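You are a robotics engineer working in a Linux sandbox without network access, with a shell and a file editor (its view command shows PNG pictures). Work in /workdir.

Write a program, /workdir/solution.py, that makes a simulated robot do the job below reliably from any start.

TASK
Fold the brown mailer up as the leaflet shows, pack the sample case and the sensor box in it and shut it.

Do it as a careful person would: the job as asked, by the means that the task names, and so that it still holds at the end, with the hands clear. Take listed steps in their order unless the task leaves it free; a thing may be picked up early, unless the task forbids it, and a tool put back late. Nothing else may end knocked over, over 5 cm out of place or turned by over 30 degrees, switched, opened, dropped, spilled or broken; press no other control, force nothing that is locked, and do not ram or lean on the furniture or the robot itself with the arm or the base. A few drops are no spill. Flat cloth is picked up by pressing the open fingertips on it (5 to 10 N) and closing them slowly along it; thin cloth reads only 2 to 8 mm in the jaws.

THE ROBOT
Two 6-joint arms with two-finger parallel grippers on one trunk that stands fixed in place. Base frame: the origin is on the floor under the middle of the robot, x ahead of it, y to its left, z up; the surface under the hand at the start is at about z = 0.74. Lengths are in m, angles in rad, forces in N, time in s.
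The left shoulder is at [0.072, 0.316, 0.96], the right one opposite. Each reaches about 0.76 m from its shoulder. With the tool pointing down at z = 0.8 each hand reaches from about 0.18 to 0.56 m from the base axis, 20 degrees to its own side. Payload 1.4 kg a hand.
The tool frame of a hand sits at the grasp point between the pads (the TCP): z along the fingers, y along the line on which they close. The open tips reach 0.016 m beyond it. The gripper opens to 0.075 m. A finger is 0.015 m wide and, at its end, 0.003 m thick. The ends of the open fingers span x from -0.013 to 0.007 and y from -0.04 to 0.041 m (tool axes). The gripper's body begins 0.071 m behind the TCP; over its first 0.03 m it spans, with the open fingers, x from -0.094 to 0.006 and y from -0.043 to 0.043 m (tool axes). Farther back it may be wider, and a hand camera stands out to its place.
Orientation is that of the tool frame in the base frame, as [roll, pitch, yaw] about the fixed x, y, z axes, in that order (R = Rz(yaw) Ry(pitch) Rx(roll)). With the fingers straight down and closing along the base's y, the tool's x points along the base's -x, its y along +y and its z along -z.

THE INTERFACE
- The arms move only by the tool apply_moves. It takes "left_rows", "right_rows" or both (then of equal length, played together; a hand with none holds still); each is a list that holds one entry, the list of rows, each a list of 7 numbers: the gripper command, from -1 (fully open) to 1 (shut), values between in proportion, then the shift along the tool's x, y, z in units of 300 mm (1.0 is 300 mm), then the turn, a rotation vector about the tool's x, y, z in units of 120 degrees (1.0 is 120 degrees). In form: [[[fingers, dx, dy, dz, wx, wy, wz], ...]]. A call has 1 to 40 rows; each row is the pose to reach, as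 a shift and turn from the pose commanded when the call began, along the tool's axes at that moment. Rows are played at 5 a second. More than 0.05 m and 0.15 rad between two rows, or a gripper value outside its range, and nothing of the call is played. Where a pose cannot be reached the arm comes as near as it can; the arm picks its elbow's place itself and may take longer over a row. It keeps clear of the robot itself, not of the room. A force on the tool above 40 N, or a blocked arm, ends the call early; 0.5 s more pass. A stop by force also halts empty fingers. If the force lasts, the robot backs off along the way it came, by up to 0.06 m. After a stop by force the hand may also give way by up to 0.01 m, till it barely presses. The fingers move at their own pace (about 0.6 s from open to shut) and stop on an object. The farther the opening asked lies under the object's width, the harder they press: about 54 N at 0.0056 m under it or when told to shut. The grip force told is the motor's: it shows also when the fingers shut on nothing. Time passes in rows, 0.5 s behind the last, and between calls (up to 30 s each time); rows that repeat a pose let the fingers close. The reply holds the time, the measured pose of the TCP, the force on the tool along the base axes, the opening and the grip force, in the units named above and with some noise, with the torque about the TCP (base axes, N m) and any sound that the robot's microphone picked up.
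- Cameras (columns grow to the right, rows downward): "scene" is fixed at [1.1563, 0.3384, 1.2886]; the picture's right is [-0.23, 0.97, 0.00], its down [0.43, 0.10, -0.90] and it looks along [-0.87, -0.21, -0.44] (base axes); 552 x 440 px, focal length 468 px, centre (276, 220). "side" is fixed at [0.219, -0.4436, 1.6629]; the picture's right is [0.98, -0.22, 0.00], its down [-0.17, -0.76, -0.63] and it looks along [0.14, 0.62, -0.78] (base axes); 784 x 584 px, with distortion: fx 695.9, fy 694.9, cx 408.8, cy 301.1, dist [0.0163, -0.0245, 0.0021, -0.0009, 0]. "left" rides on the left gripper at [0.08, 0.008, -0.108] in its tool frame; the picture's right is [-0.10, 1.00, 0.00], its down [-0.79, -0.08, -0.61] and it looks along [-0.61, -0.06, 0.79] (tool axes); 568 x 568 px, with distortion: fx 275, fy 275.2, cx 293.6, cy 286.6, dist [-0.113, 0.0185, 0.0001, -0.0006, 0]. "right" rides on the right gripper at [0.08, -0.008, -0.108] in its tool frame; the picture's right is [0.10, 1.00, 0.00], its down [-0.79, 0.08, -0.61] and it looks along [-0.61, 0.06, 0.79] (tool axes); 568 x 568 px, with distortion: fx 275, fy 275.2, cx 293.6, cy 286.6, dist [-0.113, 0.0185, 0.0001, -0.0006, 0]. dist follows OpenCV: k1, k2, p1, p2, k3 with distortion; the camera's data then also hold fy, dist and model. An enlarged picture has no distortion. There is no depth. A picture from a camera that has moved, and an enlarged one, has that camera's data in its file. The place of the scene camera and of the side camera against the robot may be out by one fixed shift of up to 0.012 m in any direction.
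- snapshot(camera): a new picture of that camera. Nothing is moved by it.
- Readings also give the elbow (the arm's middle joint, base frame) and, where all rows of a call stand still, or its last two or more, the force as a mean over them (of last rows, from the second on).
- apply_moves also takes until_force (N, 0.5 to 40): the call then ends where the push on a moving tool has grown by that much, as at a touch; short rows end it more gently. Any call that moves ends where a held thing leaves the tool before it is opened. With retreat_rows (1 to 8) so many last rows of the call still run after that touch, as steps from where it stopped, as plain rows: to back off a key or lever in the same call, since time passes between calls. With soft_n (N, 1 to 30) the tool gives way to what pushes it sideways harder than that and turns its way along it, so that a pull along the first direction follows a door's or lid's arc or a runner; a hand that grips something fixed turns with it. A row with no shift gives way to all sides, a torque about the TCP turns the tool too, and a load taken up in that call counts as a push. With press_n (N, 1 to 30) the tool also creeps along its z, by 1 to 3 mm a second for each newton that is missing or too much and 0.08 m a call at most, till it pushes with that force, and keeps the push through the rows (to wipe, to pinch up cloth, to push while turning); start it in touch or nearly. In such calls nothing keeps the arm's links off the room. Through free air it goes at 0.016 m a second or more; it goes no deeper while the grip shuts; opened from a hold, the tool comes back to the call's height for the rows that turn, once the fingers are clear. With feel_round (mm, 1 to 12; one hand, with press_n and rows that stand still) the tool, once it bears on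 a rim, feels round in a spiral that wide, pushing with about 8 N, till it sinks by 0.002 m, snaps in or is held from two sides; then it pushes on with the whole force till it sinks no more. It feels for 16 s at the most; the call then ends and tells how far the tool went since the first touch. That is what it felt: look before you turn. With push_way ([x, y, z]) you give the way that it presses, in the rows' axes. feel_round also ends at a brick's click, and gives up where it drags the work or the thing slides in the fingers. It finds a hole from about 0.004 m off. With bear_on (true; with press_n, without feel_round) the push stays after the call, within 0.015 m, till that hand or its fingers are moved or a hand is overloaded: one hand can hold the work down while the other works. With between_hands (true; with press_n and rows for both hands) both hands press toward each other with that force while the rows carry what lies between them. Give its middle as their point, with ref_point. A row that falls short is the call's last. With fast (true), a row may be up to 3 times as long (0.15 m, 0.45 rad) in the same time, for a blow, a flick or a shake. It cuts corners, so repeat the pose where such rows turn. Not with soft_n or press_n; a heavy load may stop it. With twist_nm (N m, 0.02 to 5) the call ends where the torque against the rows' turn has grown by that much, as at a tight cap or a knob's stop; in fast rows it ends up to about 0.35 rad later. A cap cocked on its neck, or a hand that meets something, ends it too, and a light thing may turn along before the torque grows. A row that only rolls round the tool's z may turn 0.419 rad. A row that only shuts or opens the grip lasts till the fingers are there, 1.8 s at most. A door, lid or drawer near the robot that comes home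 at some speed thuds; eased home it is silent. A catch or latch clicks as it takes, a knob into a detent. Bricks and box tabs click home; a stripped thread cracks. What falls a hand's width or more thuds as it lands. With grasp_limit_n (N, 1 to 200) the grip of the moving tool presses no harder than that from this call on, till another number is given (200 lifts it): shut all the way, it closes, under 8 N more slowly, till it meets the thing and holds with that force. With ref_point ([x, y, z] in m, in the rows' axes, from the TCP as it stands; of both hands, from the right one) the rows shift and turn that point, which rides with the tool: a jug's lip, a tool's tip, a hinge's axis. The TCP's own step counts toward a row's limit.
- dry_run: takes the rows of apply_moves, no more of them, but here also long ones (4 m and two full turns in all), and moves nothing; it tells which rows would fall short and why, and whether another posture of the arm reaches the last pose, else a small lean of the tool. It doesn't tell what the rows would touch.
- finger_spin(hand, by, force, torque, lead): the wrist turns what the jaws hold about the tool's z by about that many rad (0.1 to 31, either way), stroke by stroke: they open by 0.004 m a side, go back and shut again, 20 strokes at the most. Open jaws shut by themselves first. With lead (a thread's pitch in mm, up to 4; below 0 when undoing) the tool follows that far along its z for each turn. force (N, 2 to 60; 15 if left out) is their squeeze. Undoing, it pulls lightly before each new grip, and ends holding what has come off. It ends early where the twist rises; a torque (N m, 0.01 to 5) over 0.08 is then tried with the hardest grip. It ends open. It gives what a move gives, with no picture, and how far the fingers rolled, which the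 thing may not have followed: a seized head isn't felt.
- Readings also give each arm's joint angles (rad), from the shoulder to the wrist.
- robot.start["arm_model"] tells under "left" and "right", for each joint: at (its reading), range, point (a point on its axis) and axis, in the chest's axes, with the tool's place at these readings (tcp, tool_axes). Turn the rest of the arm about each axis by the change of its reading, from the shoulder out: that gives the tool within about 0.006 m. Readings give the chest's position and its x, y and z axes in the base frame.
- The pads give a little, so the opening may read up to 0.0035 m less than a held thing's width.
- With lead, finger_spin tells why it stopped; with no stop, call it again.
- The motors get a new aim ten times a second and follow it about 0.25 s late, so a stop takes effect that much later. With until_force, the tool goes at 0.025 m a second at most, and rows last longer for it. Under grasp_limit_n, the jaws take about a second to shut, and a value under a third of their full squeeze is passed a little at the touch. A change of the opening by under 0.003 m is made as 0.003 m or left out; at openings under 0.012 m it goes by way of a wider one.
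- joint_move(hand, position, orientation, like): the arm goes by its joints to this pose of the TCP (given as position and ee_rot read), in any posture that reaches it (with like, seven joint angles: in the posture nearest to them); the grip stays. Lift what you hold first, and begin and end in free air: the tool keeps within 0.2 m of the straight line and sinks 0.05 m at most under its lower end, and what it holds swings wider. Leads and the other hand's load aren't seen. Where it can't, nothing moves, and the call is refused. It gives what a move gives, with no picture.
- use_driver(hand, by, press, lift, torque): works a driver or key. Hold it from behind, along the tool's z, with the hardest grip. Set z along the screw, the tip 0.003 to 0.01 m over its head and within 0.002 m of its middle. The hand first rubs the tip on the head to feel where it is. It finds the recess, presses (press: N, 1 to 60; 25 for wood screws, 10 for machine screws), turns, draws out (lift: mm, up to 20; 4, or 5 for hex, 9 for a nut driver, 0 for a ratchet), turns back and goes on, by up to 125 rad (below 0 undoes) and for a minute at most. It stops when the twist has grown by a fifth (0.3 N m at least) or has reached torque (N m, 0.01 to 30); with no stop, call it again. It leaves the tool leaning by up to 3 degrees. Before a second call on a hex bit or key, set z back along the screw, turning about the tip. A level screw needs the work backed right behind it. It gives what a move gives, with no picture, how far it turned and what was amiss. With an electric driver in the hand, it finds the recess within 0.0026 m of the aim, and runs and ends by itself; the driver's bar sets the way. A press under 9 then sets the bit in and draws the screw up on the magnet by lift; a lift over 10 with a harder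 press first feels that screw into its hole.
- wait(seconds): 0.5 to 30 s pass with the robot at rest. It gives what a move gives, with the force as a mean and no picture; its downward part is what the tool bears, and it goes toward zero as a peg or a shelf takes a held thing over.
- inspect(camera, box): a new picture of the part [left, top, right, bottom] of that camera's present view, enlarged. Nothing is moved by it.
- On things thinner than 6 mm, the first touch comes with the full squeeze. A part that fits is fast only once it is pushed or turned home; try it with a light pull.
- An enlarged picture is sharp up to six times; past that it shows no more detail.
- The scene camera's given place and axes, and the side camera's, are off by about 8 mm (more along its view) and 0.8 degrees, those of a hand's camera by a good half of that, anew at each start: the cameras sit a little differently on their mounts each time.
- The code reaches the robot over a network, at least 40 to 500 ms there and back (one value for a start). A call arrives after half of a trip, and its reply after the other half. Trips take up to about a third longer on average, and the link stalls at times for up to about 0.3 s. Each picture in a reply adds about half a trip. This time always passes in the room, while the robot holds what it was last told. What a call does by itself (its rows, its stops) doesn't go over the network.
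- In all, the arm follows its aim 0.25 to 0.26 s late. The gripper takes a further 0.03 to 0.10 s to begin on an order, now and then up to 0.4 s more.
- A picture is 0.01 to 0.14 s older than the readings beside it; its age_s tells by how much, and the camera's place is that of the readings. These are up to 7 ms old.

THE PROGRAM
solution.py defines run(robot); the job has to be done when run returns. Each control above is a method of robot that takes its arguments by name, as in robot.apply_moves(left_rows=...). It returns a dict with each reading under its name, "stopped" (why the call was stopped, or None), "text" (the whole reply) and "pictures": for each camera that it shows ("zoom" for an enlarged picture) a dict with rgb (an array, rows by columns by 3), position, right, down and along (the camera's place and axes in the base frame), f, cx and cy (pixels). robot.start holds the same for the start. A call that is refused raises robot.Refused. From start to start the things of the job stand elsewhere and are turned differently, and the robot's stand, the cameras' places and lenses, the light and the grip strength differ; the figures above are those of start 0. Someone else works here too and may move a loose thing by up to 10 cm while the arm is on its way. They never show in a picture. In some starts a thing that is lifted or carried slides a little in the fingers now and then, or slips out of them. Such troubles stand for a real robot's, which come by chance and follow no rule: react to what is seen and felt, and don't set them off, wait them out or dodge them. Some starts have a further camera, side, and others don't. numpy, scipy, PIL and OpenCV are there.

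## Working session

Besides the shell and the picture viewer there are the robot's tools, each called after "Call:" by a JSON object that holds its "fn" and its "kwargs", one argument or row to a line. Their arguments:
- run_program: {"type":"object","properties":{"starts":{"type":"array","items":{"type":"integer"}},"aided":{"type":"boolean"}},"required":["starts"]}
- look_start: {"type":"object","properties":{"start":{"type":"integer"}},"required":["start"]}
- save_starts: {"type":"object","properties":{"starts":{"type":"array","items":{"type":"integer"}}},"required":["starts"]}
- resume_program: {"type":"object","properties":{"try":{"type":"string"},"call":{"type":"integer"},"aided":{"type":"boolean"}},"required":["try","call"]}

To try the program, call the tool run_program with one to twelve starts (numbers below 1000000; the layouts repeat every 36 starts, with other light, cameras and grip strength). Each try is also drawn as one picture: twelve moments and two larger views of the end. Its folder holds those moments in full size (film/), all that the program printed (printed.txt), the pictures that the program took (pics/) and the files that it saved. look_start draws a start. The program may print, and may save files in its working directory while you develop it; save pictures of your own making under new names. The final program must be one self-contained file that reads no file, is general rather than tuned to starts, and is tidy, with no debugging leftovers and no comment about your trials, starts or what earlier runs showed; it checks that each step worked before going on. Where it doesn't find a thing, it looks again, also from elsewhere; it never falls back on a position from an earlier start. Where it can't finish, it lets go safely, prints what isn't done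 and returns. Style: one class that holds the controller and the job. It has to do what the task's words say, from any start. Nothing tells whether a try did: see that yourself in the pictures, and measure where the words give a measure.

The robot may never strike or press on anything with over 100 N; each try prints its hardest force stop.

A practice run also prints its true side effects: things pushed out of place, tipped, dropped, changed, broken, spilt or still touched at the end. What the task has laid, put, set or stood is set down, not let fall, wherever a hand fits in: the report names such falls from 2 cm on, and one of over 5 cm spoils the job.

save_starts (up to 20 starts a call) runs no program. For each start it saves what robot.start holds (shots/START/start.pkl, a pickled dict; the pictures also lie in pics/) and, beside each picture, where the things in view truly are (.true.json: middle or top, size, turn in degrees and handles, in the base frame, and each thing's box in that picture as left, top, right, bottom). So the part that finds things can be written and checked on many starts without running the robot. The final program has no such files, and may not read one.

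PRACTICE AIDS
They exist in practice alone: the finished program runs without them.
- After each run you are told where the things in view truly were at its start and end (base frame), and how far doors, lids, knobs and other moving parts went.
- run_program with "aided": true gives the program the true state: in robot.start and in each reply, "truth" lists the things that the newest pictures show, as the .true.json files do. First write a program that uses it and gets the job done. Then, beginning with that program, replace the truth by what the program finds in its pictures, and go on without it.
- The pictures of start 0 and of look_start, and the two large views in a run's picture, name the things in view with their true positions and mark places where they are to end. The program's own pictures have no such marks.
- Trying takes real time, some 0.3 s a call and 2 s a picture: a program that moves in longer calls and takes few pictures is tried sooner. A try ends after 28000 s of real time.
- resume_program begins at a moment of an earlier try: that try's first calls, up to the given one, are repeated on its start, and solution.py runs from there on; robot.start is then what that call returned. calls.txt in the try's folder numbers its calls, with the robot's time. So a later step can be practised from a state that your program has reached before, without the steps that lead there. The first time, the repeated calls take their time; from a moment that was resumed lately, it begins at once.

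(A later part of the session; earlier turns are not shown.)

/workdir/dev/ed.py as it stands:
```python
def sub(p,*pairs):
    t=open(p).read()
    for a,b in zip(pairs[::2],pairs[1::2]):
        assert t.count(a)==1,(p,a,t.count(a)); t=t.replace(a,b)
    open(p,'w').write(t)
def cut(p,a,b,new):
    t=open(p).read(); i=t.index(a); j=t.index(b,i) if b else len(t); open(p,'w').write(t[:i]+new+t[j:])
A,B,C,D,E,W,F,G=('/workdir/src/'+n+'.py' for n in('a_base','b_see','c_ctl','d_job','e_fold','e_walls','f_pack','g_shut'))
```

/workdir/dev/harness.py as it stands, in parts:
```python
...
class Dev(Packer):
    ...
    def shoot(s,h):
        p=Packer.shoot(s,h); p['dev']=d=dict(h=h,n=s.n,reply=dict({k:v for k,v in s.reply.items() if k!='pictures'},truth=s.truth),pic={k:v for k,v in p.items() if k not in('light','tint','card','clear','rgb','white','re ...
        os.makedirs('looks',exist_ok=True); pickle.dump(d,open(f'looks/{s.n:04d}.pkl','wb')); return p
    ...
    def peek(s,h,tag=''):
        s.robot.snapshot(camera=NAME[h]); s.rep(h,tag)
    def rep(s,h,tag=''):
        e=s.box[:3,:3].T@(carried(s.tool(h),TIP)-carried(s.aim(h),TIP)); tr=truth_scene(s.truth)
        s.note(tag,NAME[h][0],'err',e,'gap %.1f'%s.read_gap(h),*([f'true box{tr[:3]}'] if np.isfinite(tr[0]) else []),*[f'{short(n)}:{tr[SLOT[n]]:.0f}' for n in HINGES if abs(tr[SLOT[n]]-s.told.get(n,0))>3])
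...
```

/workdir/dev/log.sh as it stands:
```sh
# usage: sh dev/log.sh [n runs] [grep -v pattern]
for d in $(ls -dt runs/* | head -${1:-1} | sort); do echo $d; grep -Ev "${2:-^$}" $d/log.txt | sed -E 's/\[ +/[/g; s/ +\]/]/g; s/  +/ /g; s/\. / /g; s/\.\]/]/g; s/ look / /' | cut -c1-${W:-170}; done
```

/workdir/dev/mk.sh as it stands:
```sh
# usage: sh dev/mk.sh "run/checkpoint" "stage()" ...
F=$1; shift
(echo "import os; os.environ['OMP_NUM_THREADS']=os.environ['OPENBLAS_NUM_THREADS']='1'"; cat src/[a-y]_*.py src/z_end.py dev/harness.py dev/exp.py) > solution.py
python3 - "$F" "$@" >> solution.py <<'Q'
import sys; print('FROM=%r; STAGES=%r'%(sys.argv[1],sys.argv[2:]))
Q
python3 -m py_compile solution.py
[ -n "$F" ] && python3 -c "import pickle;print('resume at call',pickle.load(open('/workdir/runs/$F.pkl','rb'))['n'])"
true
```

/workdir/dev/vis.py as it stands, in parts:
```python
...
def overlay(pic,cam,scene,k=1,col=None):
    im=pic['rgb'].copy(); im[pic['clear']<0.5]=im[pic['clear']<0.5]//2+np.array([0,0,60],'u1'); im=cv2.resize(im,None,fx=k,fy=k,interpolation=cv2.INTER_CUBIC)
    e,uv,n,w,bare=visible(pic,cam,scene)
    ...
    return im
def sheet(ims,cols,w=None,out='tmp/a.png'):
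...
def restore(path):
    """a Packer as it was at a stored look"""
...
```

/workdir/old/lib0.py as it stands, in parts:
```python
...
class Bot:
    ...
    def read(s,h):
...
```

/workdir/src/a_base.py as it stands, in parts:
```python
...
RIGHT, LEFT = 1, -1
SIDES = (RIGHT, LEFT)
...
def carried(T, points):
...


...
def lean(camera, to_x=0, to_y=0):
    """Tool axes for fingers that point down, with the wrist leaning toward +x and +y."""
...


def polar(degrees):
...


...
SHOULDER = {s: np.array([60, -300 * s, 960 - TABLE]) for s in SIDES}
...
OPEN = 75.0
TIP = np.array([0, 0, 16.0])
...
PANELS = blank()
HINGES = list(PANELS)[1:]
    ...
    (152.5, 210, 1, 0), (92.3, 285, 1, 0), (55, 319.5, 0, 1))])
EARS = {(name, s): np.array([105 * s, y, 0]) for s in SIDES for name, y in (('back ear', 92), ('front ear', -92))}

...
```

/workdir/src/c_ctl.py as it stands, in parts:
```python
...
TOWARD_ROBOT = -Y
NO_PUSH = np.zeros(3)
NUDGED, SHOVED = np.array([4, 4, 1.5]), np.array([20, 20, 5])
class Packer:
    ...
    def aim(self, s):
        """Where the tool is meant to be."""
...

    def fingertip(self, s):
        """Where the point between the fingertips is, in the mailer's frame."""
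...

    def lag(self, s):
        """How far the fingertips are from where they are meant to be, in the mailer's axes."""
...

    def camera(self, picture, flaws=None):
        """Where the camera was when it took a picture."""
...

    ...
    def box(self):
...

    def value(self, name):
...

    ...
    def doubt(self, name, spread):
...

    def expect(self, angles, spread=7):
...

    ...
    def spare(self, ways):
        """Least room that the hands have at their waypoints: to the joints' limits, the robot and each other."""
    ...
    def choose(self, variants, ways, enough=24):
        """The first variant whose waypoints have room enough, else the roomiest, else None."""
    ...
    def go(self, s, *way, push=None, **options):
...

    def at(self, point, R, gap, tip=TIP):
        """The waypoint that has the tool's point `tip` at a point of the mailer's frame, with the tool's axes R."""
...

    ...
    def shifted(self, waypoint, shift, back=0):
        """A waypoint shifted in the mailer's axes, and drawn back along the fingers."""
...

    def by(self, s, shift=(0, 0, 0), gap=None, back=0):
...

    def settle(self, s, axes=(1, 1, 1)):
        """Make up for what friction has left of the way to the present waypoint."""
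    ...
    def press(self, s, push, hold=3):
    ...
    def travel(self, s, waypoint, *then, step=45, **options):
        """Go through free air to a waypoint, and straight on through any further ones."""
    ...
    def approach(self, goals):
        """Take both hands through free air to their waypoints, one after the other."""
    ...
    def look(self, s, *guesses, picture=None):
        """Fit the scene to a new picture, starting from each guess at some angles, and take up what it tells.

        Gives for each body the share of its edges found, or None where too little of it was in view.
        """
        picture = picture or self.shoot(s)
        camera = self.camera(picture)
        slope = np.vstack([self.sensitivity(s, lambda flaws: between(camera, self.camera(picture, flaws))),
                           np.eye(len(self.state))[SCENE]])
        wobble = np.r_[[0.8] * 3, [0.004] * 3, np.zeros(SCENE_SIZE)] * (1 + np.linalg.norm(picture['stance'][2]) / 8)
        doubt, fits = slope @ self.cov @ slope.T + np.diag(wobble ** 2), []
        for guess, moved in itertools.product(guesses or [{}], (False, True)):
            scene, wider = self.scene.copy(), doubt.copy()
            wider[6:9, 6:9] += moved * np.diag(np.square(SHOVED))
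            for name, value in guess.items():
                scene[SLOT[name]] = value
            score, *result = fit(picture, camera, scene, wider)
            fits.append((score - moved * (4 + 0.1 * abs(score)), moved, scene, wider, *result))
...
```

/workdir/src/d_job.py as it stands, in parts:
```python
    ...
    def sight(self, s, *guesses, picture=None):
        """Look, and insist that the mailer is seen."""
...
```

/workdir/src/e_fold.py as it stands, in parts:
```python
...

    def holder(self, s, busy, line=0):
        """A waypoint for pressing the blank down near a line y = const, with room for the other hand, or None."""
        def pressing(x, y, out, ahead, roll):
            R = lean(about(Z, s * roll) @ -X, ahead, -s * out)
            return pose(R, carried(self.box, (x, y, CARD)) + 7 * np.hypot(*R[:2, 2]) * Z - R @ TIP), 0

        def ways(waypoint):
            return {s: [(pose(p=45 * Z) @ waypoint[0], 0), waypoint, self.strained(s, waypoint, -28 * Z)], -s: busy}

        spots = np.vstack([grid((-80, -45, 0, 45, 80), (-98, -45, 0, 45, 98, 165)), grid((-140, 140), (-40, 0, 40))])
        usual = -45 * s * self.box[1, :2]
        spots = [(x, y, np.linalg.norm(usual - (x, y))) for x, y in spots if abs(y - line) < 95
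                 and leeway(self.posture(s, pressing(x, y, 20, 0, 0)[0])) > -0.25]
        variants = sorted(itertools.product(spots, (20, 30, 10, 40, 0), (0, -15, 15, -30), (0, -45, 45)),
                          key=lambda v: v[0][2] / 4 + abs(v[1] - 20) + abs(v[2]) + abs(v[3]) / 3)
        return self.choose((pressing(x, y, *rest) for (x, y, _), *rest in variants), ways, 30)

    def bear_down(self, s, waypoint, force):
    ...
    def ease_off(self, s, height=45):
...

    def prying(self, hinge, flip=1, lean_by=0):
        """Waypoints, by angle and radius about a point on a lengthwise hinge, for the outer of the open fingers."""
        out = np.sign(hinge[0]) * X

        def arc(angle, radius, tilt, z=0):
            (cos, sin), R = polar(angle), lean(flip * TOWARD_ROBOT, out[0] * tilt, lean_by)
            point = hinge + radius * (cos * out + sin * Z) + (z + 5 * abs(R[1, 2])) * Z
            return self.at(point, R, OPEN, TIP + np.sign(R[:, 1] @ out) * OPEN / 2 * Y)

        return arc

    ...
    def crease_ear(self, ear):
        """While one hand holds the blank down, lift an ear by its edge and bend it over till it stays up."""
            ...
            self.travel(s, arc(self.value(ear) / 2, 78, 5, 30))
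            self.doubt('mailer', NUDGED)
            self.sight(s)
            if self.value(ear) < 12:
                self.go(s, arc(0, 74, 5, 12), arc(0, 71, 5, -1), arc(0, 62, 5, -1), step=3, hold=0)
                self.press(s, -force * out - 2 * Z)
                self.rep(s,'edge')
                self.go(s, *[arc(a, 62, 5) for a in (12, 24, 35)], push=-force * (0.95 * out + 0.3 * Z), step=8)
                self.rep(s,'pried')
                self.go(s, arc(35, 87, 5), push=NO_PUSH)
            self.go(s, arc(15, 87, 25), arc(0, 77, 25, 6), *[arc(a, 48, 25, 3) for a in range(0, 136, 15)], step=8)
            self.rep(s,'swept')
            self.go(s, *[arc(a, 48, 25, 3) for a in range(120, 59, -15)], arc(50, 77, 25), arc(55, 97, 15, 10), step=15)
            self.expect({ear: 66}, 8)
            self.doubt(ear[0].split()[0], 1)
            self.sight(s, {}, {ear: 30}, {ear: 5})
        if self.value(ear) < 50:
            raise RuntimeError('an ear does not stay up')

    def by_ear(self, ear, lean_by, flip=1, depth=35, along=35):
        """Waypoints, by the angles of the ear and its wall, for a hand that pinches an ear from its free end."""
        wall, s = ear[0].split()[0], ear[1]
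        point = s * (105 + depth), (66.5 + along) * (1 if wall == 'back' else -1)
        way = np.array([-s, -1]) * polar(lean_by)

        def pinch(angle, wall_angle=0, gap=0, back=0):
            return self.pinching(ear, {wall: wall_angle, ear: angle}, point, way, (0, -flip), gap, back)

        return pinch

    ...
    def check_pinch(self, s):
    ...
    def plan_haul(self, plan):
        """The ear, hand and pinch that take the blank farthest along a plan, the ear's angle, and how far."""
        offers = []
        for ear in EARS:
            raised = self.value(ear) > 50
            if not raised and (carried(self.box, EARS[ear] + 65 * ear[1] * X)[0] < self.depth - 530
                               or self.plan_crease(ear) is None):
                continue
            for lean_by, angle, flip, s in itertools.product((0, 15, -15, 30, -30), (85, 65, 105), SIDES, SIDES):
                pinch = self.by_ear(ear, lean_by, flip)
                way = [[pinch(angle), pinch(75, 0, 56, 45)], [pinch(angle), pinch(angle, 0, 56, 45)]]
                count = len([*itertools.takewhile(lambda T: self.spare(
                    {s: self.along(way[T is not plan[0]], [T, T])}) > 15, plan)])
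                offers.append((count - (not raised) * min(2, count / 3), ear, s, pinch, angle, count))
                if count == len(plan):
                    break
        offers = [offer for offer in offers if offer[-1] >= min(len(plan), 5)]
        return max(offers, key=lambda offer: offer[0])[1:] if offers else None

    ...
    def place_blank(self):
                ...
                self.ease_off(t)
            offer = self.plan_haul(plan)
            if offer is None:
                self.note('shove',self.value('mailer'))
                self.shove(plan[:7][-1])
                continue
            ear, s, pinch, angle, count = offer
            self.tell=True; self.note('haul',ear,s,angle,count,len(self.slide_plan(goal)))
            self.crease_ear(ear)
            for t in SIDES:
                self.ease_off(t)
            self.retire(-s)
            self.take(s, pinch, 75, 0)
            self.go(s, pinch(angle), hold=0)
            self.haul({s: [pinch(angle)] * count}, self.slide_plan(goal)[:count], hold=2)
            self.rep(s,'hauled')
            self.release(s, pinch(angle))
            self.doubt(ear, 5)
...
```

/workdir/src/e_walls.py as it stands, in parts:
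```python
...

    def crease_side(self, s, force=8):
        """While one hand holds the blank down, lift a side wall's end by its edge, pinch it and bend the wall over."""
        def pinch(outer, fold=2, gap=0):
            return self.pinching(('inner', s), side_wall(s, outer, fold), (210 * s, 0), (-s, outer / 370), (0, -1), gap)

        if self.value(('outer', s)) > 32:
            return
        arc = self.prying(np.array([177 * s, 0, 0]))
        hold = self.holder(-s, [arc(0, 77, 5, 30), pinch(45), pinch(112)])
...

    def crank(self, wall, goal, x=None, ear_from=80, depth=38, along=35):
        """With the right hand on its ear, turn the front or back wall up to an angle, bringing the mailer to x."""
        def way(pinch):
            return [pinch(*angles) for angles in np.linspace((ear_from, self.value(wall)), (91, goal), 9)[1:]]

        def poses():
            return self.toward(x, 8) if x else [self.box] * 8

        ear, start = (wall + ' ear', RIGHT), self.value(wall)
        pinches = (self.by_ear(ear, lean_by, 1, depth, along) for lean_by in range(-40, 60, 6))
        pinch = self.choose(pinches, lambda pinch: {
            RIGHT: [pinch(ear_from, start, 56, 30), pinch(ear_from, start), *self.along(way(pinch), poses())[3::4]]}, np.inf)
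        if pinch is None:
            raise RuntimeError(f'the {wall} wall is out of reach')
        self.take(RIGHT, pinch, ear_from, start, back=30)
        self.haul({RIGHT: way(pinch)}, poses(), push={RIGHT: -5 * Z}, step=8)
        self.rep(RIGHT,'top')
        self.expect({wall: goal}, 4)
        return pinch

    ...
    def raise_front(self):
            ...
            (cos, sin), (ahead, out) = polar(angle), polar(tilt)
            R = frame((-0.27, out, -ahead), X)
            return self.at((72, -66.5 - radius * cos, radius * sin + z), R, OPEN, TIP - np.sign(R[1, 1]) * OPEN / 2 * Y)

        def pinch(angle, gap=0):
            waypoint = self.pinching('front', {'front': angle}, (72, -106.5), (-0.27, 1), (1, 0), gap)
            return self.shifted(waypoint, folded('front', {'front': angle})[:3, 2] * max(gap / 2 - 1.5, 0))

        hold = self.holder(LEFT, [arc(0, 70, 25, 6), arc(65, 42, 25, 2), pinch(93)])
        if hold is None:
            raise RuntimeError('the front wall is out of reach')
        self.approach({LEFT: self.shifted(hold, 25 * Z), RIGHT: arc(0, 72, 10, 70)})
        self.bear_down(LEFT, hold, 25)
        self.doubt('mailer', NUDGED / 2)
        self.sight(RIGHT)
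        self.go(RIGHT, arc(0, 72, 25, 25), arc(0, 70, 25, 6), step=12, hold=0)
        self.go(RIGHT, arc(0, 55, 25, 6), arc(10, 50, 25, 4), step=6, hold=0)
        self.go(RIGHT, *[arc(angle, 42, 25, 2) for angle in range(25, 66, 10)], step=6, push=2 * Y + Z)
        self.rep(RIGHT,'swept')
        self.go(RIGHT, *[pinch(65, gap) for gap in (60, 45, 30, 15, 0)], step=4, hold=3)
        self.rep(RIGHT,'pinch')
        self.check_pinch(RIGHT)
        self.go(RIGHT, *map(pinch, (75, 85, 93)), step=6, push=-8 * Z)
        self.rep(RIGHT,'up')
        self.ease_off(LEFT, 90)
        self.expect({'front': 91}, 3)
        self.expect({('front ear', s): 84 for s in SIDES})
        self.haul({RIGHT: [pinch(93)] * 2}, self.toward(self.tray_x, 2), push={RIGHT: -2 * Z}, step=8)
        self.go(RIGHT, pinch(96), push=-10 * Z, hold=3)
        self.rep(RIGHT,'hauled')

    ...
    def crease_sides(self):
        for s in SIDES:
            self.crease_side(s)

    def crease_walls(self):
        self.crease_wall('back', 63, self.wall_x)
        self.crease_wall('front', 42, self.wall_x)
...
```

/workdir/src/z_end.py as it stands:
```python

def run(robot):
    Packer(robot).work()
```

```bash
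cd /workdir; python3 - <<'E'
exec(open('dev/ed.py').read())
cut(W,"    def crease_side(","    def crank(","")
sub(W,'''        for s in SIDES:
            self.crease_side(s)
''','''        for s in SIDES:
            self.crease(('outer', s))
        for s in SIDES:
            self.ease_off(s)
''')
cut(E,"    def prying(","    def by_ear(",'''    def prying(self, panel, flip, lean_by):
        """Waypoints of the outer of the open fingers for each phase of creasing an ear or a side wall."""
        (hinge, edge, radius, slant, top, _), out = CREASES[panel], panel[1] * X

        def arc(angle, radius, tilt=5, z=0):
            (cos, sin), R = polar(angle), lean(flip * TOWARD_ROBOT, panel[1] * tilt, lean_by)
            point = hinge + radius * (cos * out + sin * Z) + (z + 5 * abs(R[1, 2])) * Z
            return self.at(point, R, OPEN, TIP + np.sign(R[:, 1] @ out) * OPEN / 2 * Y)

        low, sweep = 1600 / edge, [arc(angle, radius, slant, 3 + slant / 10) for angle in np.linspace(0, top, 10)]
        return {'hover': [arc(self.value(panel) / 2, edge + 16, z=30)],
                'touch': [arc(0, edge + 12, z=12), arc(0, edge + 9, z=-1), arc(0, edge, z=-1)],
                'lift': [arc(low / 2, edge), arc(low, edge)],
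                'bend': [arc(angle, edge) for angle in np.linspace(low, 38, 4)[1:]],
                'sweep': [arc(35, edge + 25), arc(15, edge + 25, slant), arc(0, edge + 15, slant, 8), *sweep],
                'leave': [*sweep[-2:4:-1], arc(50, edge + 15, slant), arc(55, edge + 30, 15, 10)]}

    def plan_crease(self, panel):
        """Hand, its phases and the other hand's hold for creasing a panel where the blank lies, or None."""
        def busy(phases):
            return [*phases['hover'], phases['touch'][-1], *phases['sweep'][1:3], phases['sweep'][-1]]

        hinge = CREASES[panel][0]
        for s in sorted(SIDES, key=lambda t: np.linalg.norm(SHOULDER[t] - carried(self.box, hinge * (1.4, 1, 0)))):
            ways = (self.prying(panel, flip, lean_by) for lean_by in (0, 10, -10, 20, -20, 30, -30) for flip in SIDES)
            phases = self.choose(ways, lambda phases: {s: busy(phases)})
            held = self.push[-s].any() and abs(self.fingertip(-s)[1] - hinge[1]) < 102
            if phases and held and self.spare({s: busy(phases), -s: [self.by(-s)]}) > 20:
                return s, phases, self.by(-s)
            hold = phases and self.holder(-s, busy(phases), hinge[1])
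            if hold:
                return s, phases, hold
        return None

    def crease(self, panel):
        """While one hand holds the blank down, lift an ear or a side wall by its edge and bend it over till it stays up."""
        out, rest = panel[1] * X, CREASES[panel][-1]
        for force in (6, 8, 10):
            if self.value(panel) > 0.75 * rest:
                return
            plan = self.plan_crease(panel)
            if plan is None:
                raise RuntimeError(f'the {panel[0]} is out of reach')
            s, phases, hold = plan
            before = np.linalg.inv(self.box)
            if not (self.push[-s].any() and np.allclose(hold[0], self.aim(-s))):
                for t in SIDES:
                    self.ease_off(t)
                self.approach({s: self.shifted(*phases['hover'], 30 * Z), -s: self.shifted(hold, 25 * Z)})
                self.sight(-s)
                self.bear_down(-s, (self.box @ before @ hold[0], 0), 28)
            self.travel(s, *phases['hover'])
            self.doubt('mailer', NUDGED)
            self.sight(s)
            phases = {name: [(self.box @ before @ T, gap) for T, gap in way] for name, way in phases.items()}
            if self.value(panel) < 10:
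                self.go(s, *phases['touch'], step=3, hold=0)
                self.press(s, -force * out - 2 * Z)
                self.rep(s,'edge')
                if self.lag(s) @ out < -10:
                    raise RuntimeError('the finger missed the edge, or the blank slid')
                self.go(s, *phases['lift'], push=-force * (out + 0.2 * Z), step=8, hold=0)
                self.go(s, *phases['bend'], push=-2.5 * out, step=8)
                self.peek(s,'pried')
            self.go(s, *phases['sweep'][:3], push=NO_PUSH, hold=0)
            self.peek(s,'set')
            self.go(s, *phases['sweep'][3:], step=10)
            self.peek(s,'swept')
            self.go(s, *phases['leave'], step=15)
            self.expect({panel: rest}, 8)
            self.doubt(PANELS[panel][0] if panel in EARS else ('ridge', panel[1]), 1 if panel in EARS else 5)
            self.sight(s, {}, {panel: rest / 2}, {panel: 5})
        if self.value(panel) < 0.75 * rest:
            raise RuntimeError(f'the {panel[0]} does not stay up')

''')
sub(E,"self.crease_ear(ear)\n            for t","self.crease(ear)\n            for t",'''        for ear in EARS:
            self.crease_ear(ear)
''','''        for ear in EARS:
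            self.crease(ear)
''',"carried(self.box, EARS[ear] + 65 * ear[1] * X)[0]","carried(self.box, CREASES[ear][0] + 65 * ear[1] * X)[0]")
sub(A,"EARS = {(name, s): np.array([105 * s, y, 0]) for s in SIDES for name, y in (('back ear', 92), ('front ear', -92))}",
'''EARS = [(name, s) for s in SIDES for name in ('back ear', 'front ear')]
# Panels that are creased while the blank lies flat: a point on the hinge, how far out the edge is,
# the radius, tilt and end of the finger's sweep, and the angle that the panel springs back to.
CREASES = {(name, s): (np.array([s * x, y, 0]), *stroke) for s in SIDES for name, x, y, stroke in (
    ('back ear', 105, 92, (62, 48, 25, 135, 66)), ('front ear', 105, -92, (62, 48, 25, 135, 66)),
    ('outer', 108, 0, (134, 108, 40, 108, 45)))}''')
E
sh dev/mk.sh "068_start34/crease_ears" "crease_sides()" "crease_walls()" "stand_walls()" "roll_right()" "roll_left()"
```

```text
resume at call 128
```

Call:
{"fn": "resume_program", "kwargs": {
  "try": "068_start34",
  "call": 128,
  "aided": true
}}

```text
start 34: the program ran to its end; ended at 523 s after 104 calls; force stops 0; side effects: mailer left front ear is still touched; picture: runs/073_start34/film.png
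truly, at the start (base frame, m): brown mailer middle [0.372, 0.141, 0.741], turned -177.0 degrees; sample case middle [0.402, 0.397, 0.749], turned -155.0 degrees; brown mailer inside top [0.372, 0.137, 0.743], turned -177.0 degrees; sensor box middle [0.594, -0.283, 0.75], turned 33.0 degrees; brown mailer front wall middle [0.366, 0.24, 0.741], turned to 0.0 degrees (shut 90.0, open 0.0); brown mailer right front ear middle [0.231, 0.231, 0.741], turned to -0.0 degrees (shut 90.0, open 0.0); brown mailer right outer wall middle [0.231, 0.133, 0.741], turned to -0.0 degrees (shut 90.0, open 0.0); brown mailer right wall top middle [0.195, 0.131, 0.741], turned to -0.0 degrees (shut 90.0, open 0.0); brown mailer left front ear middle [0.501, 0.246, 0.741], turned to -0.0 degrees (shut 90.0, open 0.0); brown mailer back wall middle [0.377, 0.042, 0.741], turned to -0.0 degrees (shut 90.0, open 0.0); brown mailer left outer wall middle [0.513, 0.149, 0.741], turned to 0.0 degrees (shut 90.0, open 0.0); brown mailer right inner wall middle [0.16, 0.129, 0.741], turned to -0.0 degrees (shut 90.0, open 0.0); brown mailer right back ear middle [0.243, 0.036, 0.741], turned to 0.0 degrees (shut 90.0, open 0.0); brown mailer left wall top middle [0.548, 0.151, 0.741], turned to 0.0 degrees (shut 90.0, open 0.0); brown mailer left back ear middle [0.512, 0.051, 0.741], turned to 0.0 degrees (shut 90.0, open 0.0); brown mailer left inner wall middle [0.584, 0.153, 0.741], turned to 0.0 degrees (shut 90.0, open 0.0)
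truly, at the end (base frame, m): brown mailer middle [0.392, 0.0, 0.742], turned -90.0 degrees; sample case middle [0.402, 0.397, 0.749], turned -155.0 degrees; brown mailer inside top [0.396, 0.0, 0.743], turned -90.0 degrees; sensor box middle [0.455, -0.374, 0.75], turned 31.0 degrees; brown mailer right back ear middle [0.476, -0.118, 0.779], turned to 65.2 degrees (shut 90.0, open 0.0); brown mailer left front ear middle [0.356, 0.106, 0.772], turned to 87.6 degrees (shut 90.0, open 0.0); brown mailer left outer wall middle [0.393, 0.133, 0.762], turned to 38.9 degrees (shut 90.0, open 0.0); brown mailer right lid wing middle [0.579, -0.123, 0.791], turned to 0.1 degrees (shut 90.0, open 0.0); brown mailer left wall top middle [0.393, 0.161, 0.785], turned to 0.7 degrees (shut 90.0, open 0.0); brown mailer left back ear middle [0.478, 0.117, 0.779], turned to 65.1 degrees (shut 90.0, open 0.0); brown mailer front wall middle [0.326, 0.0, 0.774], turned to 91.2 degrees (shut 90.0, open 0.0); brown mailer right wall top middle [0.391, -0.16, 0.788], turned to 1.0 degrees (shut 90.0, open 0.0); brown mailer left inner wall middle [0.393, 0.188, 0.808], turned to 0.9 degrees (shut 90.0, open 0.0); brown mailer right outer wall middle [0.391, -0.133, 0.763], turned to 42.1 degrees (shut 90.0, open 0.0); brown mailer right inner wall middle [0.391, -0.185, 0.812], turned to 1.0 degrees (shut 90.0, open 0.0); brown mailer back wall middle [0.489, -0.001, 0.754], turned to 22.2 degrees (shut 90.0, open 0.0)
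truly, parts that move: brown mailer front wall turns from 90 (shut) to 0 (open) degrees: 0 at the start, -0.3 to 91.2 on the way, 91.2 at the end; brown mailer right front ear turns from 90 (shut) to 0 (open) degrees: -0 at the start, -0 to 91.1 on the way, 87.5 at the end; brown mailer right outer wall turns from 90 (shut) to 0 (open) degrees: -0 at the start, -0 to 101.6 on the way, 42.1 at the end; brown mailer right wall top turns from 90 (shut) to 0 (open) degrees: -0 at the start, -0.7 to 10 on the way, 1 at the end; brown mailer left front ear turns from 90 (shut) to 0 (open) degrees: -0 at the start, -0 to 87.6 on the way, 87.6 at the end; brown mailer back wall turns from 90 (shut) to 0 (open) degrees: -0 at the start, -0 to 63.4 on the way, 22.2 at the end; brown mailer left outer wall turns from 90 (shut) to 0 (open) degrees: 0 at the start, 0 to 102.2 on the way, 38.9 at the end; brown mailer right inner wall turns from 90 (shut) to 0 (open) degrees: -0 at the start, -0.3 to 9.1 on the way, 1 at the end
ar_from, start, back=30)
    ~~~~~~~~~^^^^^^^^^^^^^^^^^^^^^^^^^^^^^^^^^^^^^^^^
  File "solution.py", line 1328, in take
    self.sight(s)
    ~~~~~~~~~~^^^
  File "solution.py", line 1006, in sight
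    raise RuntimeError('the mailer is not where it was')
RuntimeError: the mailer is not where it was
```

```bash
cd /workdir; sh dev/log.sh 1 "^ "
```

```text
runs/073_start34
128 == crease_sides()
131 l 0.74 d[0.3 -0.1 0.1] box[380.3 -1.2 -90.3] e[2.3 -3.2 -0.3]
136 r 0.87 d[1.1 -2 -0.1] box[381.7 -0.2 -90.2] e[3.7 -2.2 -0.2]
138 edge r err [-0.5 -2.6 1.5] gap 75.0 true box[378 2 -90]
141 pried r err [-7.6 2.7 0.5] gap 74.8 true box[378 2 -90]
143 set r err [2.2 -6.6 -0.5] gap 74.8 true box[378 2 -90]
145 swept r err [0.7 -0.9 -0.8] gap 74.8 true box[378 2 -90]
147 r 0.84 d[0.4 0.4 -0.1] box[381.5 -0 -90.2] e[3.5 -2 -0.2]
149 r 0.77 d[0.3 0 -0] box[381.3 0.4 -90.1] e[3.3 -1.6 -0.1]
151 edge r err [-0.3 -2.3 2] gap 75.0 true box[378 2 -90]
154 pried r err [0.5 -1.6 -1.8] gap 75.0 true box[378 2 -90] ro:29 rr:10 ri:9
156 set r err [1.6 -5.5 -2] gap 74.8 true box[378 2 -90] ro:6
158 swept r err [4.8 -1.8 -3.6] gap 74.8 true box[378 2 -90] ro:102 rr:6 ri:5
160 r 0.83 d[-0.1 -0.2 -0.1] box[381.7 0.1 -90.2] e[3.7 -1.9 -0.2] ro=51(0.9)
165 r 0.57 d[0.1 0.1 -0] box[381.6 0.1 -90.2] e[3.6 -1.9 -0.2]
170 l 0.86 d[-2.1 -0.1 -0.2] box[380.7 -1.9 -90.3] e[2.7 -3.9 -0.3]
172 edge l err [-1.2 -3.1 0.8] gap 75.0 true box[378 2 -90]
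175 pried l err [-1.2 -2 -1.7] gap 75.0 true box[378 2 -90] lo:29 lr:10 li:9
177 set l err [-0.2 -7.7 -2.5] gap 74.8 true box[378 2 -90] lo:7
179 swept l err [-3.2 -1.2 -3] gap 74.8 true box[378 2 -90] lo:102 lr:6 li:6
181 l 0.81 d[-0.1 -0.4 -0.1] box[380.9 -2.1 -90.3] e[2.9 -4.1 -0.3] lo=50(1.0)
183 CHECKPOINT crease_sides t 414.4 real 140 cpu 4
183 == crease_walls()
186 r 0.76 d[1.8 -1 0] box[381.6 -0.7 -90.2] e[3.6 -2.7 -0.2]
188 pinch r err [-0.8 -0.6 0.2] gap 2.0 true box[379 2 -90] rbe:80
189 top r err [-0.8 -3.6 -0.2] gap 2.0 true box[380 1 -88] back:63 rfe:60 rbe:92 ro:48
195 r 0.61 d[0.3 2.5 0.1] box[391.2 0.2 -90.7] e[2.2 -0.8 -0.7] back=23(0.2) rfe=69!60(0.5) ro=50!43(0.4)
196 choose 12.72
198 r 0.56 d[-0.9 -0.4 0] box[391.3 -0.4 -90.6] e[2.3 -1.4 -0.6] rfe=69!60(0.1) ro=50!43(0.5)
200 pinch r err [-2 -0.4 -1.3] gap 2.0 true box[390 2 -91] rfe:79 ro:43
201 top r err [-1.3 -2.6 1.4] gap 2.0 true box[390 2 -90] front:41 rfe:91 ro:43 lo:47
207 r 0.64 d[1.7 -0.1 0.1] box[391.2 1.7 -90.2] e[2.2 -0.3 -0.2] front=19(1.0) ro=50!43(0.5)
207 CHECKPOINT crease_walls t 461.2 real 196 cpu 7
207 == stand_walls()
213 r 0.53 d[0.8 -1 0.2] box[392.1 2.4 -90.3] e[3.1 0.4 -0.3] ro=50!43(0.3)
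216 swept r err [2.4 -20.5 -10.9] gap 75.0 true box[393 2 -88] front:38 ro:43 lo:47
217 pinch r err [4 9.9 7.6] gap 2.4 true box[400 2 -86] front:61 ro:43 lo:47
218 up r err [-0.4 12.4 9.4] gap 2.4 true box[400 2 -86] front:88 rfe:84 ro:42 lfe:84 lo:42
222 hauled r err [-4.9 27.4 9.6] gap 2.4 true box[395 1 -89] front:88 rfe:84 ro:42 lfe:84 lo:42
224 l 0.57 d[-3.8 -30.5 0.2] box[397 -3.3 -88.9] e[2 -4.3 0.1] front=89(1.0) rfe=84(-) ro=50!42(-) lfe=85(0.8) lo=50!42(1.0)
228 press l err [2.4 2.4 5.5] gap 72.0 true box[395 1 -89] ro:42 lo:39
232 r 0.44 d[0 0 0] box[397 -3.3 -88.9] e[5 -3.3 1.1] ro=50!42(-) lo=50!39(-)
232 Traceback (most recent call last):
RuntimeError: the mailer is not where it was
```

```bash
cd /workdir; grep -H -A9 "frontup" runs/0[3-5]*/log.txt | cut -c1-210 | tail -24
```

```text
runs/037_start14/log.txt:== frontup(b)
runs/037_start14/log.txt-152 in r err [ 1 -8 -4] F [ 0.3  1.3 -0.5]  fw=18
runs/037_start14/log.txt-153 swept r err [  5 -20 -13] F [0.6 4.  2.1] box [397.  -6.] -82.0 fw=38
runs/037_start14/log.txt-154 pinch r err [4 4 4] F [-0.9  1.1  1.1] gap 2.4 box [403.  -7.] -79.0 rfe=58 fw=63
runs/037_start14/log.txt-155 up r err [-4 -1  5] F [ 0.4  0.6 -8.4] gap 2.6  rfe=88 lfe=88 low=46 fw=92
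runs/037_start14/log.txt-158 see    
runs/037_start14/log.txt:CHECKPOINT frontup 158
runs/037_start14/log.txt-== dfirst(b)
runs/037_start14/log.txt-163 over l err [ 0  1 -4] F [-0.1 -1.2  0.3] gap 52.4  
runs/037_start14/log.txt-165 press l err [-3 -6 -1] F [  0.8   2.1 -13.2] gap 51.9  
runs/037_start14/log.txt-CLEARANCE 167 (np.float64(0.003750656562688406), np.int64(19), np.int64(69))
runs/037_start14/log.txt-168 see    
runs/037_start14/log.txt-CHECKPOINT dfirst 168
runs/037_start14/log.txt-== dsecond(b)
```

```bash
cd /workdir; ls runs/073_start34/looks | tail -12 | tr '\n' ' '; cat > tmp/v.py <<'E'
import sys
exec(''.join(open(f'/workdir/src/{n}.py').read() for n in('a_base','b_see','c_ctl'))); exec(open('/workdir/dev/vis.py').read())
ims=[]
for n in sys.argv[2:]:
    b,h,p=restore(glob.glob(f'/workdir/runs/{sys.argv[1]}_*/looks/{int(n):04d}.pkl')[0]); b.state=b.d.get('after',b.state)
    ims.append(overlay(p,b.camera(p),b.scene))
sheet(ims,min(len(ims),2 if len(ims)==4 else 3),int(os.environ.get('PW',568)))
E
python3 tmp/v.py 073 198 213 224 232
```

```text
0149.pkl 0160.pkl 0165.pkl 0170.pkl 0181.pkl 0186.pkl 0195.pkl 0198.pkl 0207.pkl 0213.pkl 0224.pkl 0232.pkl 
```

View /workdir/tmp/a.png

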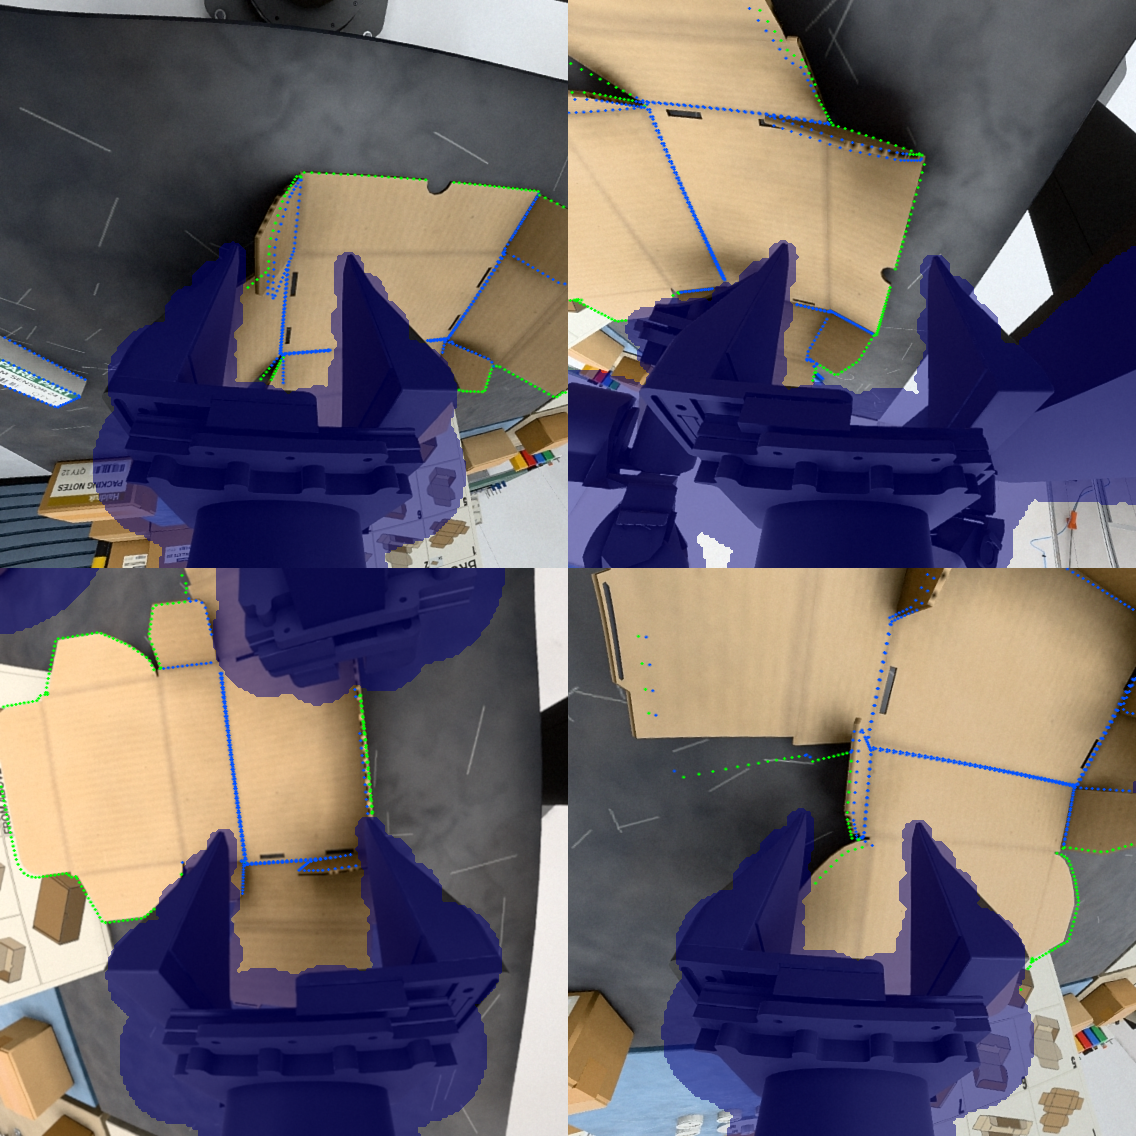

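```bash
cd /workdir; python3 - <<'E'
exec(open('dev/ed.py').read())
sub(C,'''        picture = picture or self.shoot(s)
        camera = self.camera(picture)
''','''        picture = picture or self.shoot(s)
        camera = self.camera(picture)
        for name in HINGES:
            self.doubt(name, 4 if 10 < self.value(name) < 82 else 0)
''')
sub(A,'''the radius, tilt and end of the finger's sweep, and the angle that the panel springs back to.''','''the radius, tilt and end of the finger's sweep, the push on the edge, and the angle that the panel springs back to.''',
"(62, 48, 25, 135, 66)), ('front ear', 105, -92, (62, 48, 25, 135, 66))","(62, 48, 25, 135, 6.5, 66)), ('front ear', 105, -92, (62, 48, 25, 135, 6.5, 66))","(134, 108, 40, 108, 45)","(134, 108, 40, 112, 8, 46)")
sub(E,"(hinge, edge, radius, slant, top, _), out","(hinge, edge, radius, slant, top, *_), out","out, rest = panel[1] * X, CREASES[panel][-1]\n        for force in (6, 8, 10):","out, (*_, least, rest) = panel[1] * X, CREASES[panel]\n        for force in least + np.array([0, 1.5, 3, 0]):",
"def holder(self, s, busy, line=0):","def holder(self, s, busy, line=0, aside=45):","usual = -45 * s * self.box[1, :2]","usual = -aside * s * self.box[1, :2]",
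"self.peek(s,'pried')","self.rep(s,'pried')","            self.peek(s,'set')\n","","self.peek(s,'swept')","self.rep(s,'swept')")
sub(W,"arc(65, 42, 25, 2), pinch(93)])","arc(65, 42, 25, 2), pinch(93)], aside=0)",
'''        self.go(RIGHT, *[arc(angle, 42, 25, 2) for angle in range(25, 66, 10)], step=6, push=2 * Y + Z)
        self.rep(RIGHT,'swept')
''','''        self.go(RIGHT, arc(25, 42, 25, 2), arc(35, 42, 25, 2), step=6, push=(0, 3, 3), hold=0)
        self.peek(RIGHT,'swept')
        self.go(RIGHT, *[arc(angle, 42, 25, 2) for angle in (45, 55, 65)], step=6, push=(0, 5, 2.5))
        self.peek(RIGHT,'swept')
''',"self.rep(RIGHT,'pinch')\n        self.check_pinch(RIGHT)","self.peek(RIGHT,'pinch')\n        self.check_pinch(RIGHT)",
'''step=6, push=-8 * Z)
        self.rep(RIGHT,'up')
''','''step=6, push=(0, 2, -6))
        self.peek(RIGHT,'up')
        self.trim[RIGHT] = self.lag(RIGHT) * Z
        self.go(RIGHT, pinch(93), push=-3 * Z)
''',"push={RIGHT: -2 * Z}, step=8)","step=8)\n        self.peek(RIGHT,'hauled')\n        self.settle(RIGHT, (1, 1, 0))","self.rep(RIGHT,'hauled')","self.peek(RIGHT,'hauled')")
E
sh dev/mk.sh "073_start34/crease_walls" "stand_walls()" "roll_right()" "roll_left()"
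```

```text
resume at call 207
```

Call:
{"fn": "resume_program", "kwargs": {
  "try": "073_start34",
  "call": 207,
  "aided": true
}}

```text
start 34: the program ran to its end; ended at 651 s after 89 calls; force stops 0; side effects: none; picture: runs/074_start34/film.png
truly, at the start (base frame, m): brown mailer middle [0.372, 0.141, 0.741], turned -177.0 degrees; sample case middle [0.402, 0.397, 0.749], turned -155.0 degrees; brown mailer inside top [0.372, 0.137, 0.743], turned -177.0 degrees; sensor box middle [0.594, -0.283, 0.75], turned 33.0 degrees; brown mailer front wall middle [0.366, 0.24, 0.741], turned to 0.0 degrees (shut 90.0, open 0.0); brown mailer right front ear middle [0.231, 0.231, 0.741], turned to -0.0 degrees (shut 90.0, open 0.0); brown mailer right outer wall middle [0.231, 0.133, 0.741], turned to -0.0 degrees (shut 90.0, open 0.0); brown mailer right wall top middle [0.195, 0.131, 0.741], turned to -0.0 degrees (shut 90.0, open 0.0); brown mailer left front ear middle [0.501, 0.246, 0.741], turned to -0.0 degrees (shut 90.0, open 0.0); brown mailer back wall middle [0.377, 0.042, 0.741], turned to -0.0 degrees (shut 90.0, open 0.0); brown mailer left outer wall middle [0.513, 0.149, 0.741], turned to 0.0 degrees (shut 90.0, open 0.0); brown mailer right inner wall middle [0.16, 0.129, 0.741], turned to -0.0 degrees (shut 90.0, open 0.0); brown mailer right back ear middle [0.243, 0.036, 0.741], turned to 0.0 degrees (shut 90.0, open 0.0); brown mailer left wall top middle [0.548, 0.151, 0.741], turned to 0.0 degrees (shut 90.0, open 0.0); brown mailer left back ear middle [0.512, 0.051, 0.741], turned to 0.0 degrees (shut 90.0, open 0.0); brown mailer left inner wall middle [0.584, 0.153, 0.741], turned to 0.0 degrees (shut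 90.0, open 0.0)
truly, at the end (base frame, m): brown mailer middle [0.368, -0.007, 0.741], turned -92.0 degrees; sample case middle [0.402, 0.397, 0.749], turned -155.0 degrees; brown mailer inside top [0.372, -0.007, 0.743], turned -92.0 degrees; sensor box middle [0.455, -0.374, 0.75], turned 31.0 degrees; brown mailer right inner wall middle [0.364, -0.139, 0.814], turned to 61.0 degrees (shut 90.0, open 0.0); brown mailer left inner wall middle [0.371, 0.121, 0.814], turned to 51.3 degrees (shut 90.0, open 0.0); brown mailer left wall top middle [0.372, 0.147, 0.791], turned to 47.1 degrees (shut 90.0, open 0.0); brown mailer right wall top middle [0.363, -0.162, 0.79], turned to 34.4 degrees (shut 90.0, open 0.0); brown mailer right front ear middle [0.302, -0.121, 0.783], turned to 68.0 degrees (shut 90.0, open 0.0); brown mailer left front ear middle [0.309, 0.108, 0.784], turned to 73.5 degrees (shut 90.0, open 0.0); brown mailer right outer wall middle [0.364, -0.138, 0.764], turned to 44.0 degrees (shut 90.0, open 0.0); brown mailer left outer wall middle [0.371, 0.124, 0.765], turned to 45.5 degrees (shut 90.0, open 0.0); brown mailer left back ear middle [0.436, 0.104, 0.784], turned to 76.3 degrees (shut 90.0, open 0.0); brown mailer right back ear middle [0.43, -0.124, 0.783], turned to 68.5 degrees (shut 90.0, open 0.0); brown mailer right lid wing middle [0.518, -0.132, 0.839], turned to -1.3 degrees (shut 90.0, open 0.0); brown mailer left lid wing middle [0.525, 0.111, 0.84], turned to -0.7 degrees (shut 90.0, open 0.0)
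truly, parts that move: brown mailer front wall turns from 90 (shut) to 0 (open) degrees: 0 at the start, -0.3 to 92 on the way, 86.6 at the end; brown mailer right front ear turns from 90 (shut) to 0 (open) degrees: -0 at the start, -0 to 96.3 on the way, 68 at the end; brown mailer right outer wall turns from 90 (shut) to 0 (open) degrees: -0 at the start, -0 to 101.6 on the way, 44 at the end; brown mailer right wall top turns from 90 (shut) to 0 (open) degrees: -0 at the start, -0.7 to 66.8 on the way, 34.4 at the end; brown mailer left front ear turns from 90 (shut) to 0 (open) degrees: -0 at the start, -0 to 104.6 on the way, 73.5 at the end; brown mailer back wall turns from 90 (shut) to 0 (open) degrees: -0 at the start, -0 to 92 on the way, 87.9 at the end; brown mailer left outer wall turns from 90 (shut) to 0 (open) degrees: 0 at the start, 0 to 102.2 on the way, 45.5 at the end; brown mailer right inner wall turns from 90 (shut) to 0 (open) degrees: -0 at the start, -0.3 to 114.2 on the way, 61 at the end
```

```bash
cd /workdir; sh dev/log.sh 1 "^ "
```

```text
runs/074_start34
207 == stand_walls()
213 r 0.54 d[1.4 -1.1 0.1] box[391.9 3.1 -90.1] e[2.9 1.1 -0.1] ro=45(0.4)
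217 swept r err [1.1 -14.6 -5.6] gap 75.0 true box[389 2 -90] front:30 lo:47
219 swept r err [-0.8 -1.5 1.4] gap 75.0 true box[389 2 -90] front:65 lo:47
221 pinch r err [1.3 6.7 2.9] gap 2.6 true box[395 2 -87] front:63 ro:40 lo:41
223 up r err [-1.5 7.3 3.9] gap 2.6 true box[395 2 -87] front:90 rfe:86 ro:40 lfe:86 lo:41
228 hauled r err [0.2 13 5.4] gap 2.6 true box[376 -6 -89] front:89 rfe:86 ro:40 lfe:86 lo:41
231 TIGHT ['right'] {'arms': 10}
233 hauled r err [-1.7 2.8 4.5] gap 2.6 true box[368 -5 -90] front:92 rfe:88 ro:40 lfe:88 lo:41
235 l 0.60 d[-9.7 -1.6 -0.3] box[366.8 -9.5 -89.7] e[-1.2 -4.5 0.3] front=95(0.9) rfe=84!88(-) rbe=68!65(0.6) ro=46!40(-) lfe=84!88(-) lo=46!41(0.7)
240 press l err [2.6 0.5 4.1] gap 72.0 true box[368 -6 -90] rfe:88 rbe:65 ro:40 lfe:88 lo:39
244 r 0.58 d[2.6 -3.5 0] box[370 -7.1 -89.7] e[2 -1.1 0.3] rfe=90(0.8) rbe=65(0.8) ro=42(0.5) lfe=84!88(0.6) lo=47!39(0.8)
246 pinch r err [0.4 0.2 -2.1] gap 2.0 true box[367 -6 -90] rbe:75 lfe:88 lo:39
247 top r err [1 1.4 1.4] gap 2.0 true box[367 -7 -91] rbe:90 lfe:88 lbe:88 lo:39
248 both l err [7.2 -3.5 0.1] gap 72.2 true box[367 -7 -91] back:91 rbe:90 lfe:88 lbe:96 lo:39
251 r 0.84 d[0.1 2.6 0] box[371 -7.2 -91.4] e[5 -1.2 -0.4] back=91(1.0) rbe=90(0.9) ro=37(0.8) lfe=88(0.9) lbe=94(0.8) lo=46!39(0.8)
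251 CHECKPOINT stand_walls t 550.9 real 301 cpu 16
251 == roll_right()
253 r 0.83 d[-0.1 0.1 -0.4] box[370.9 -7.3 -91.4] e[4.9 -1.3 -0.4] lo=45!39(-)
256 upright r err [7 0.7 -2.3] gap 44.8 true box[366 -6 -91] ro:90 rr:24 ri:15 rw:-4 lo:39
257 level r err [4.8 0.5 -1.9] gap 47.8 true box[366 -6 -91] ro:90 rr:66 ri:28 lo:39
258 down r err [-0.8 -1.1 -2.4] gap 42.0 true box[366 -6 -91] front:91 ro:90 rr:66 ri:75 lo:39
259 near r err [-1.7 -1.2 -3.8] gap 14.6 true box[366 -6 -91] front:91 ro:90 rr:67 ri:106 lo:39
261 shut r err [0.4 -1 -2.2] gap 8.4 true box[366 -6 -91] front:91 ro:90 rr:67 ri:113 lo:39
263 pushed r err [-1.3 -4.5 -9.2] gap 9.2 true box[366 -6 -91] front:91 ro:90 rr:67 ri:113 lo:39
267 r 0.75 d[-0.1 -0.4 -0.2] box[371.2 -7.4 -91.4] e[5.2 -1.4 -0.4] ro=49(0.7) rr=52!38(1.0) ri=54!67(0.7) lo=46!39(-)
267 CHECKPOINT roll_right t 580.6 real 345 cpu 17
267 == roll_left()
271 seat r err [-3.6 -5.8 6.2] gap 64.0 true box[367 -5 -91] front:91 ro:44 rr:38 ri:84 lo:39
275 l 0.72 d[-1.2 0.5 -0.1] box[370.9 -8.4 -91.2] e[3.9 -3.4 -0.2] ro=48!44(0.8) rr=52!37(0.6) ri=55!86(0.7) lo=39(0.8)
278 upright l err [-8.4 0.1 -2.2] gap 45.2 true box[367 -5 -91] ro:44 rr:36 ri:86 lbe:90 lo:90 lr:24 li:13
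279 level l err [-5.2 0 -4.4] gap 48.2 true box[367 -5 -91] ro:44 rr:36 ri:86 lbe:90 lo:90 lr:81 li:12
280 down l err [-0.6 1.9 -1.6] gap 42.6 true box[367 -5 -91] front:91 ro:44 rr:36 ri:86 lbe:90 lo:90 lr:99 li:38
281 near l err [1.2 1.7 -1.7] gap 18.4 true box[367 -5 -91] rfe:93 ro:44 rr:36 ri:86 lbe:90 lo:89 lr:86 li:79
283 shut l err [1.8 1.4 2.7] gap 15.6 true box[367 -5 -91] rfe:93 ro:44 rr:36 ri:86 lbe:90 lo:90 lr:75 li:94
285 pushed l err [1.1 2 -6.5] gap 17.2 true box[367 -5 -91] rfe:94 ro:44 rr:36 ri:87 lbe:90 lo:89 lr:76 li:95
289 l 0.70 d[2.8 -0.5 0.4] box[372.4 -5.7 -90.8] e[5.4 -0.7 0.2] front=92(0.5) rfe=90!94(0.7) rbe=89!94(0.8) ro=49!44(0.5) rr=49!35(0.3) ri=52!87(0.8) lbe=90(-) lo=52(0.7
292 seat l err [5.5 -5.5 9.3] gap 64.0 true box[367 -5 -91] rfe:96 rbe:96 ro:44 rr:34 ri:88 lfe:92 lr:39 li:81
296 CHECKPOINT roll_left t 650.8 real 436 cpu 19
```

```bash
cd /workdir; for r in $(grep -l "click" runs/0[3-5]*/log.txt); do echo $r; grep -A22 "== roll\|== latch" $r/log.txt | grep -v "^CHECK\|^==" | cut -c1-150 | head -${N:-24}; done | head -90
```

```text
runs/044_start14/log.txt
runs/045_start14/log.txtgrep: runs/044_start14/log.txt/log.txt: Not a directory
grep: runs/045_start14/log.txt/log.txt: Not a directory
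```

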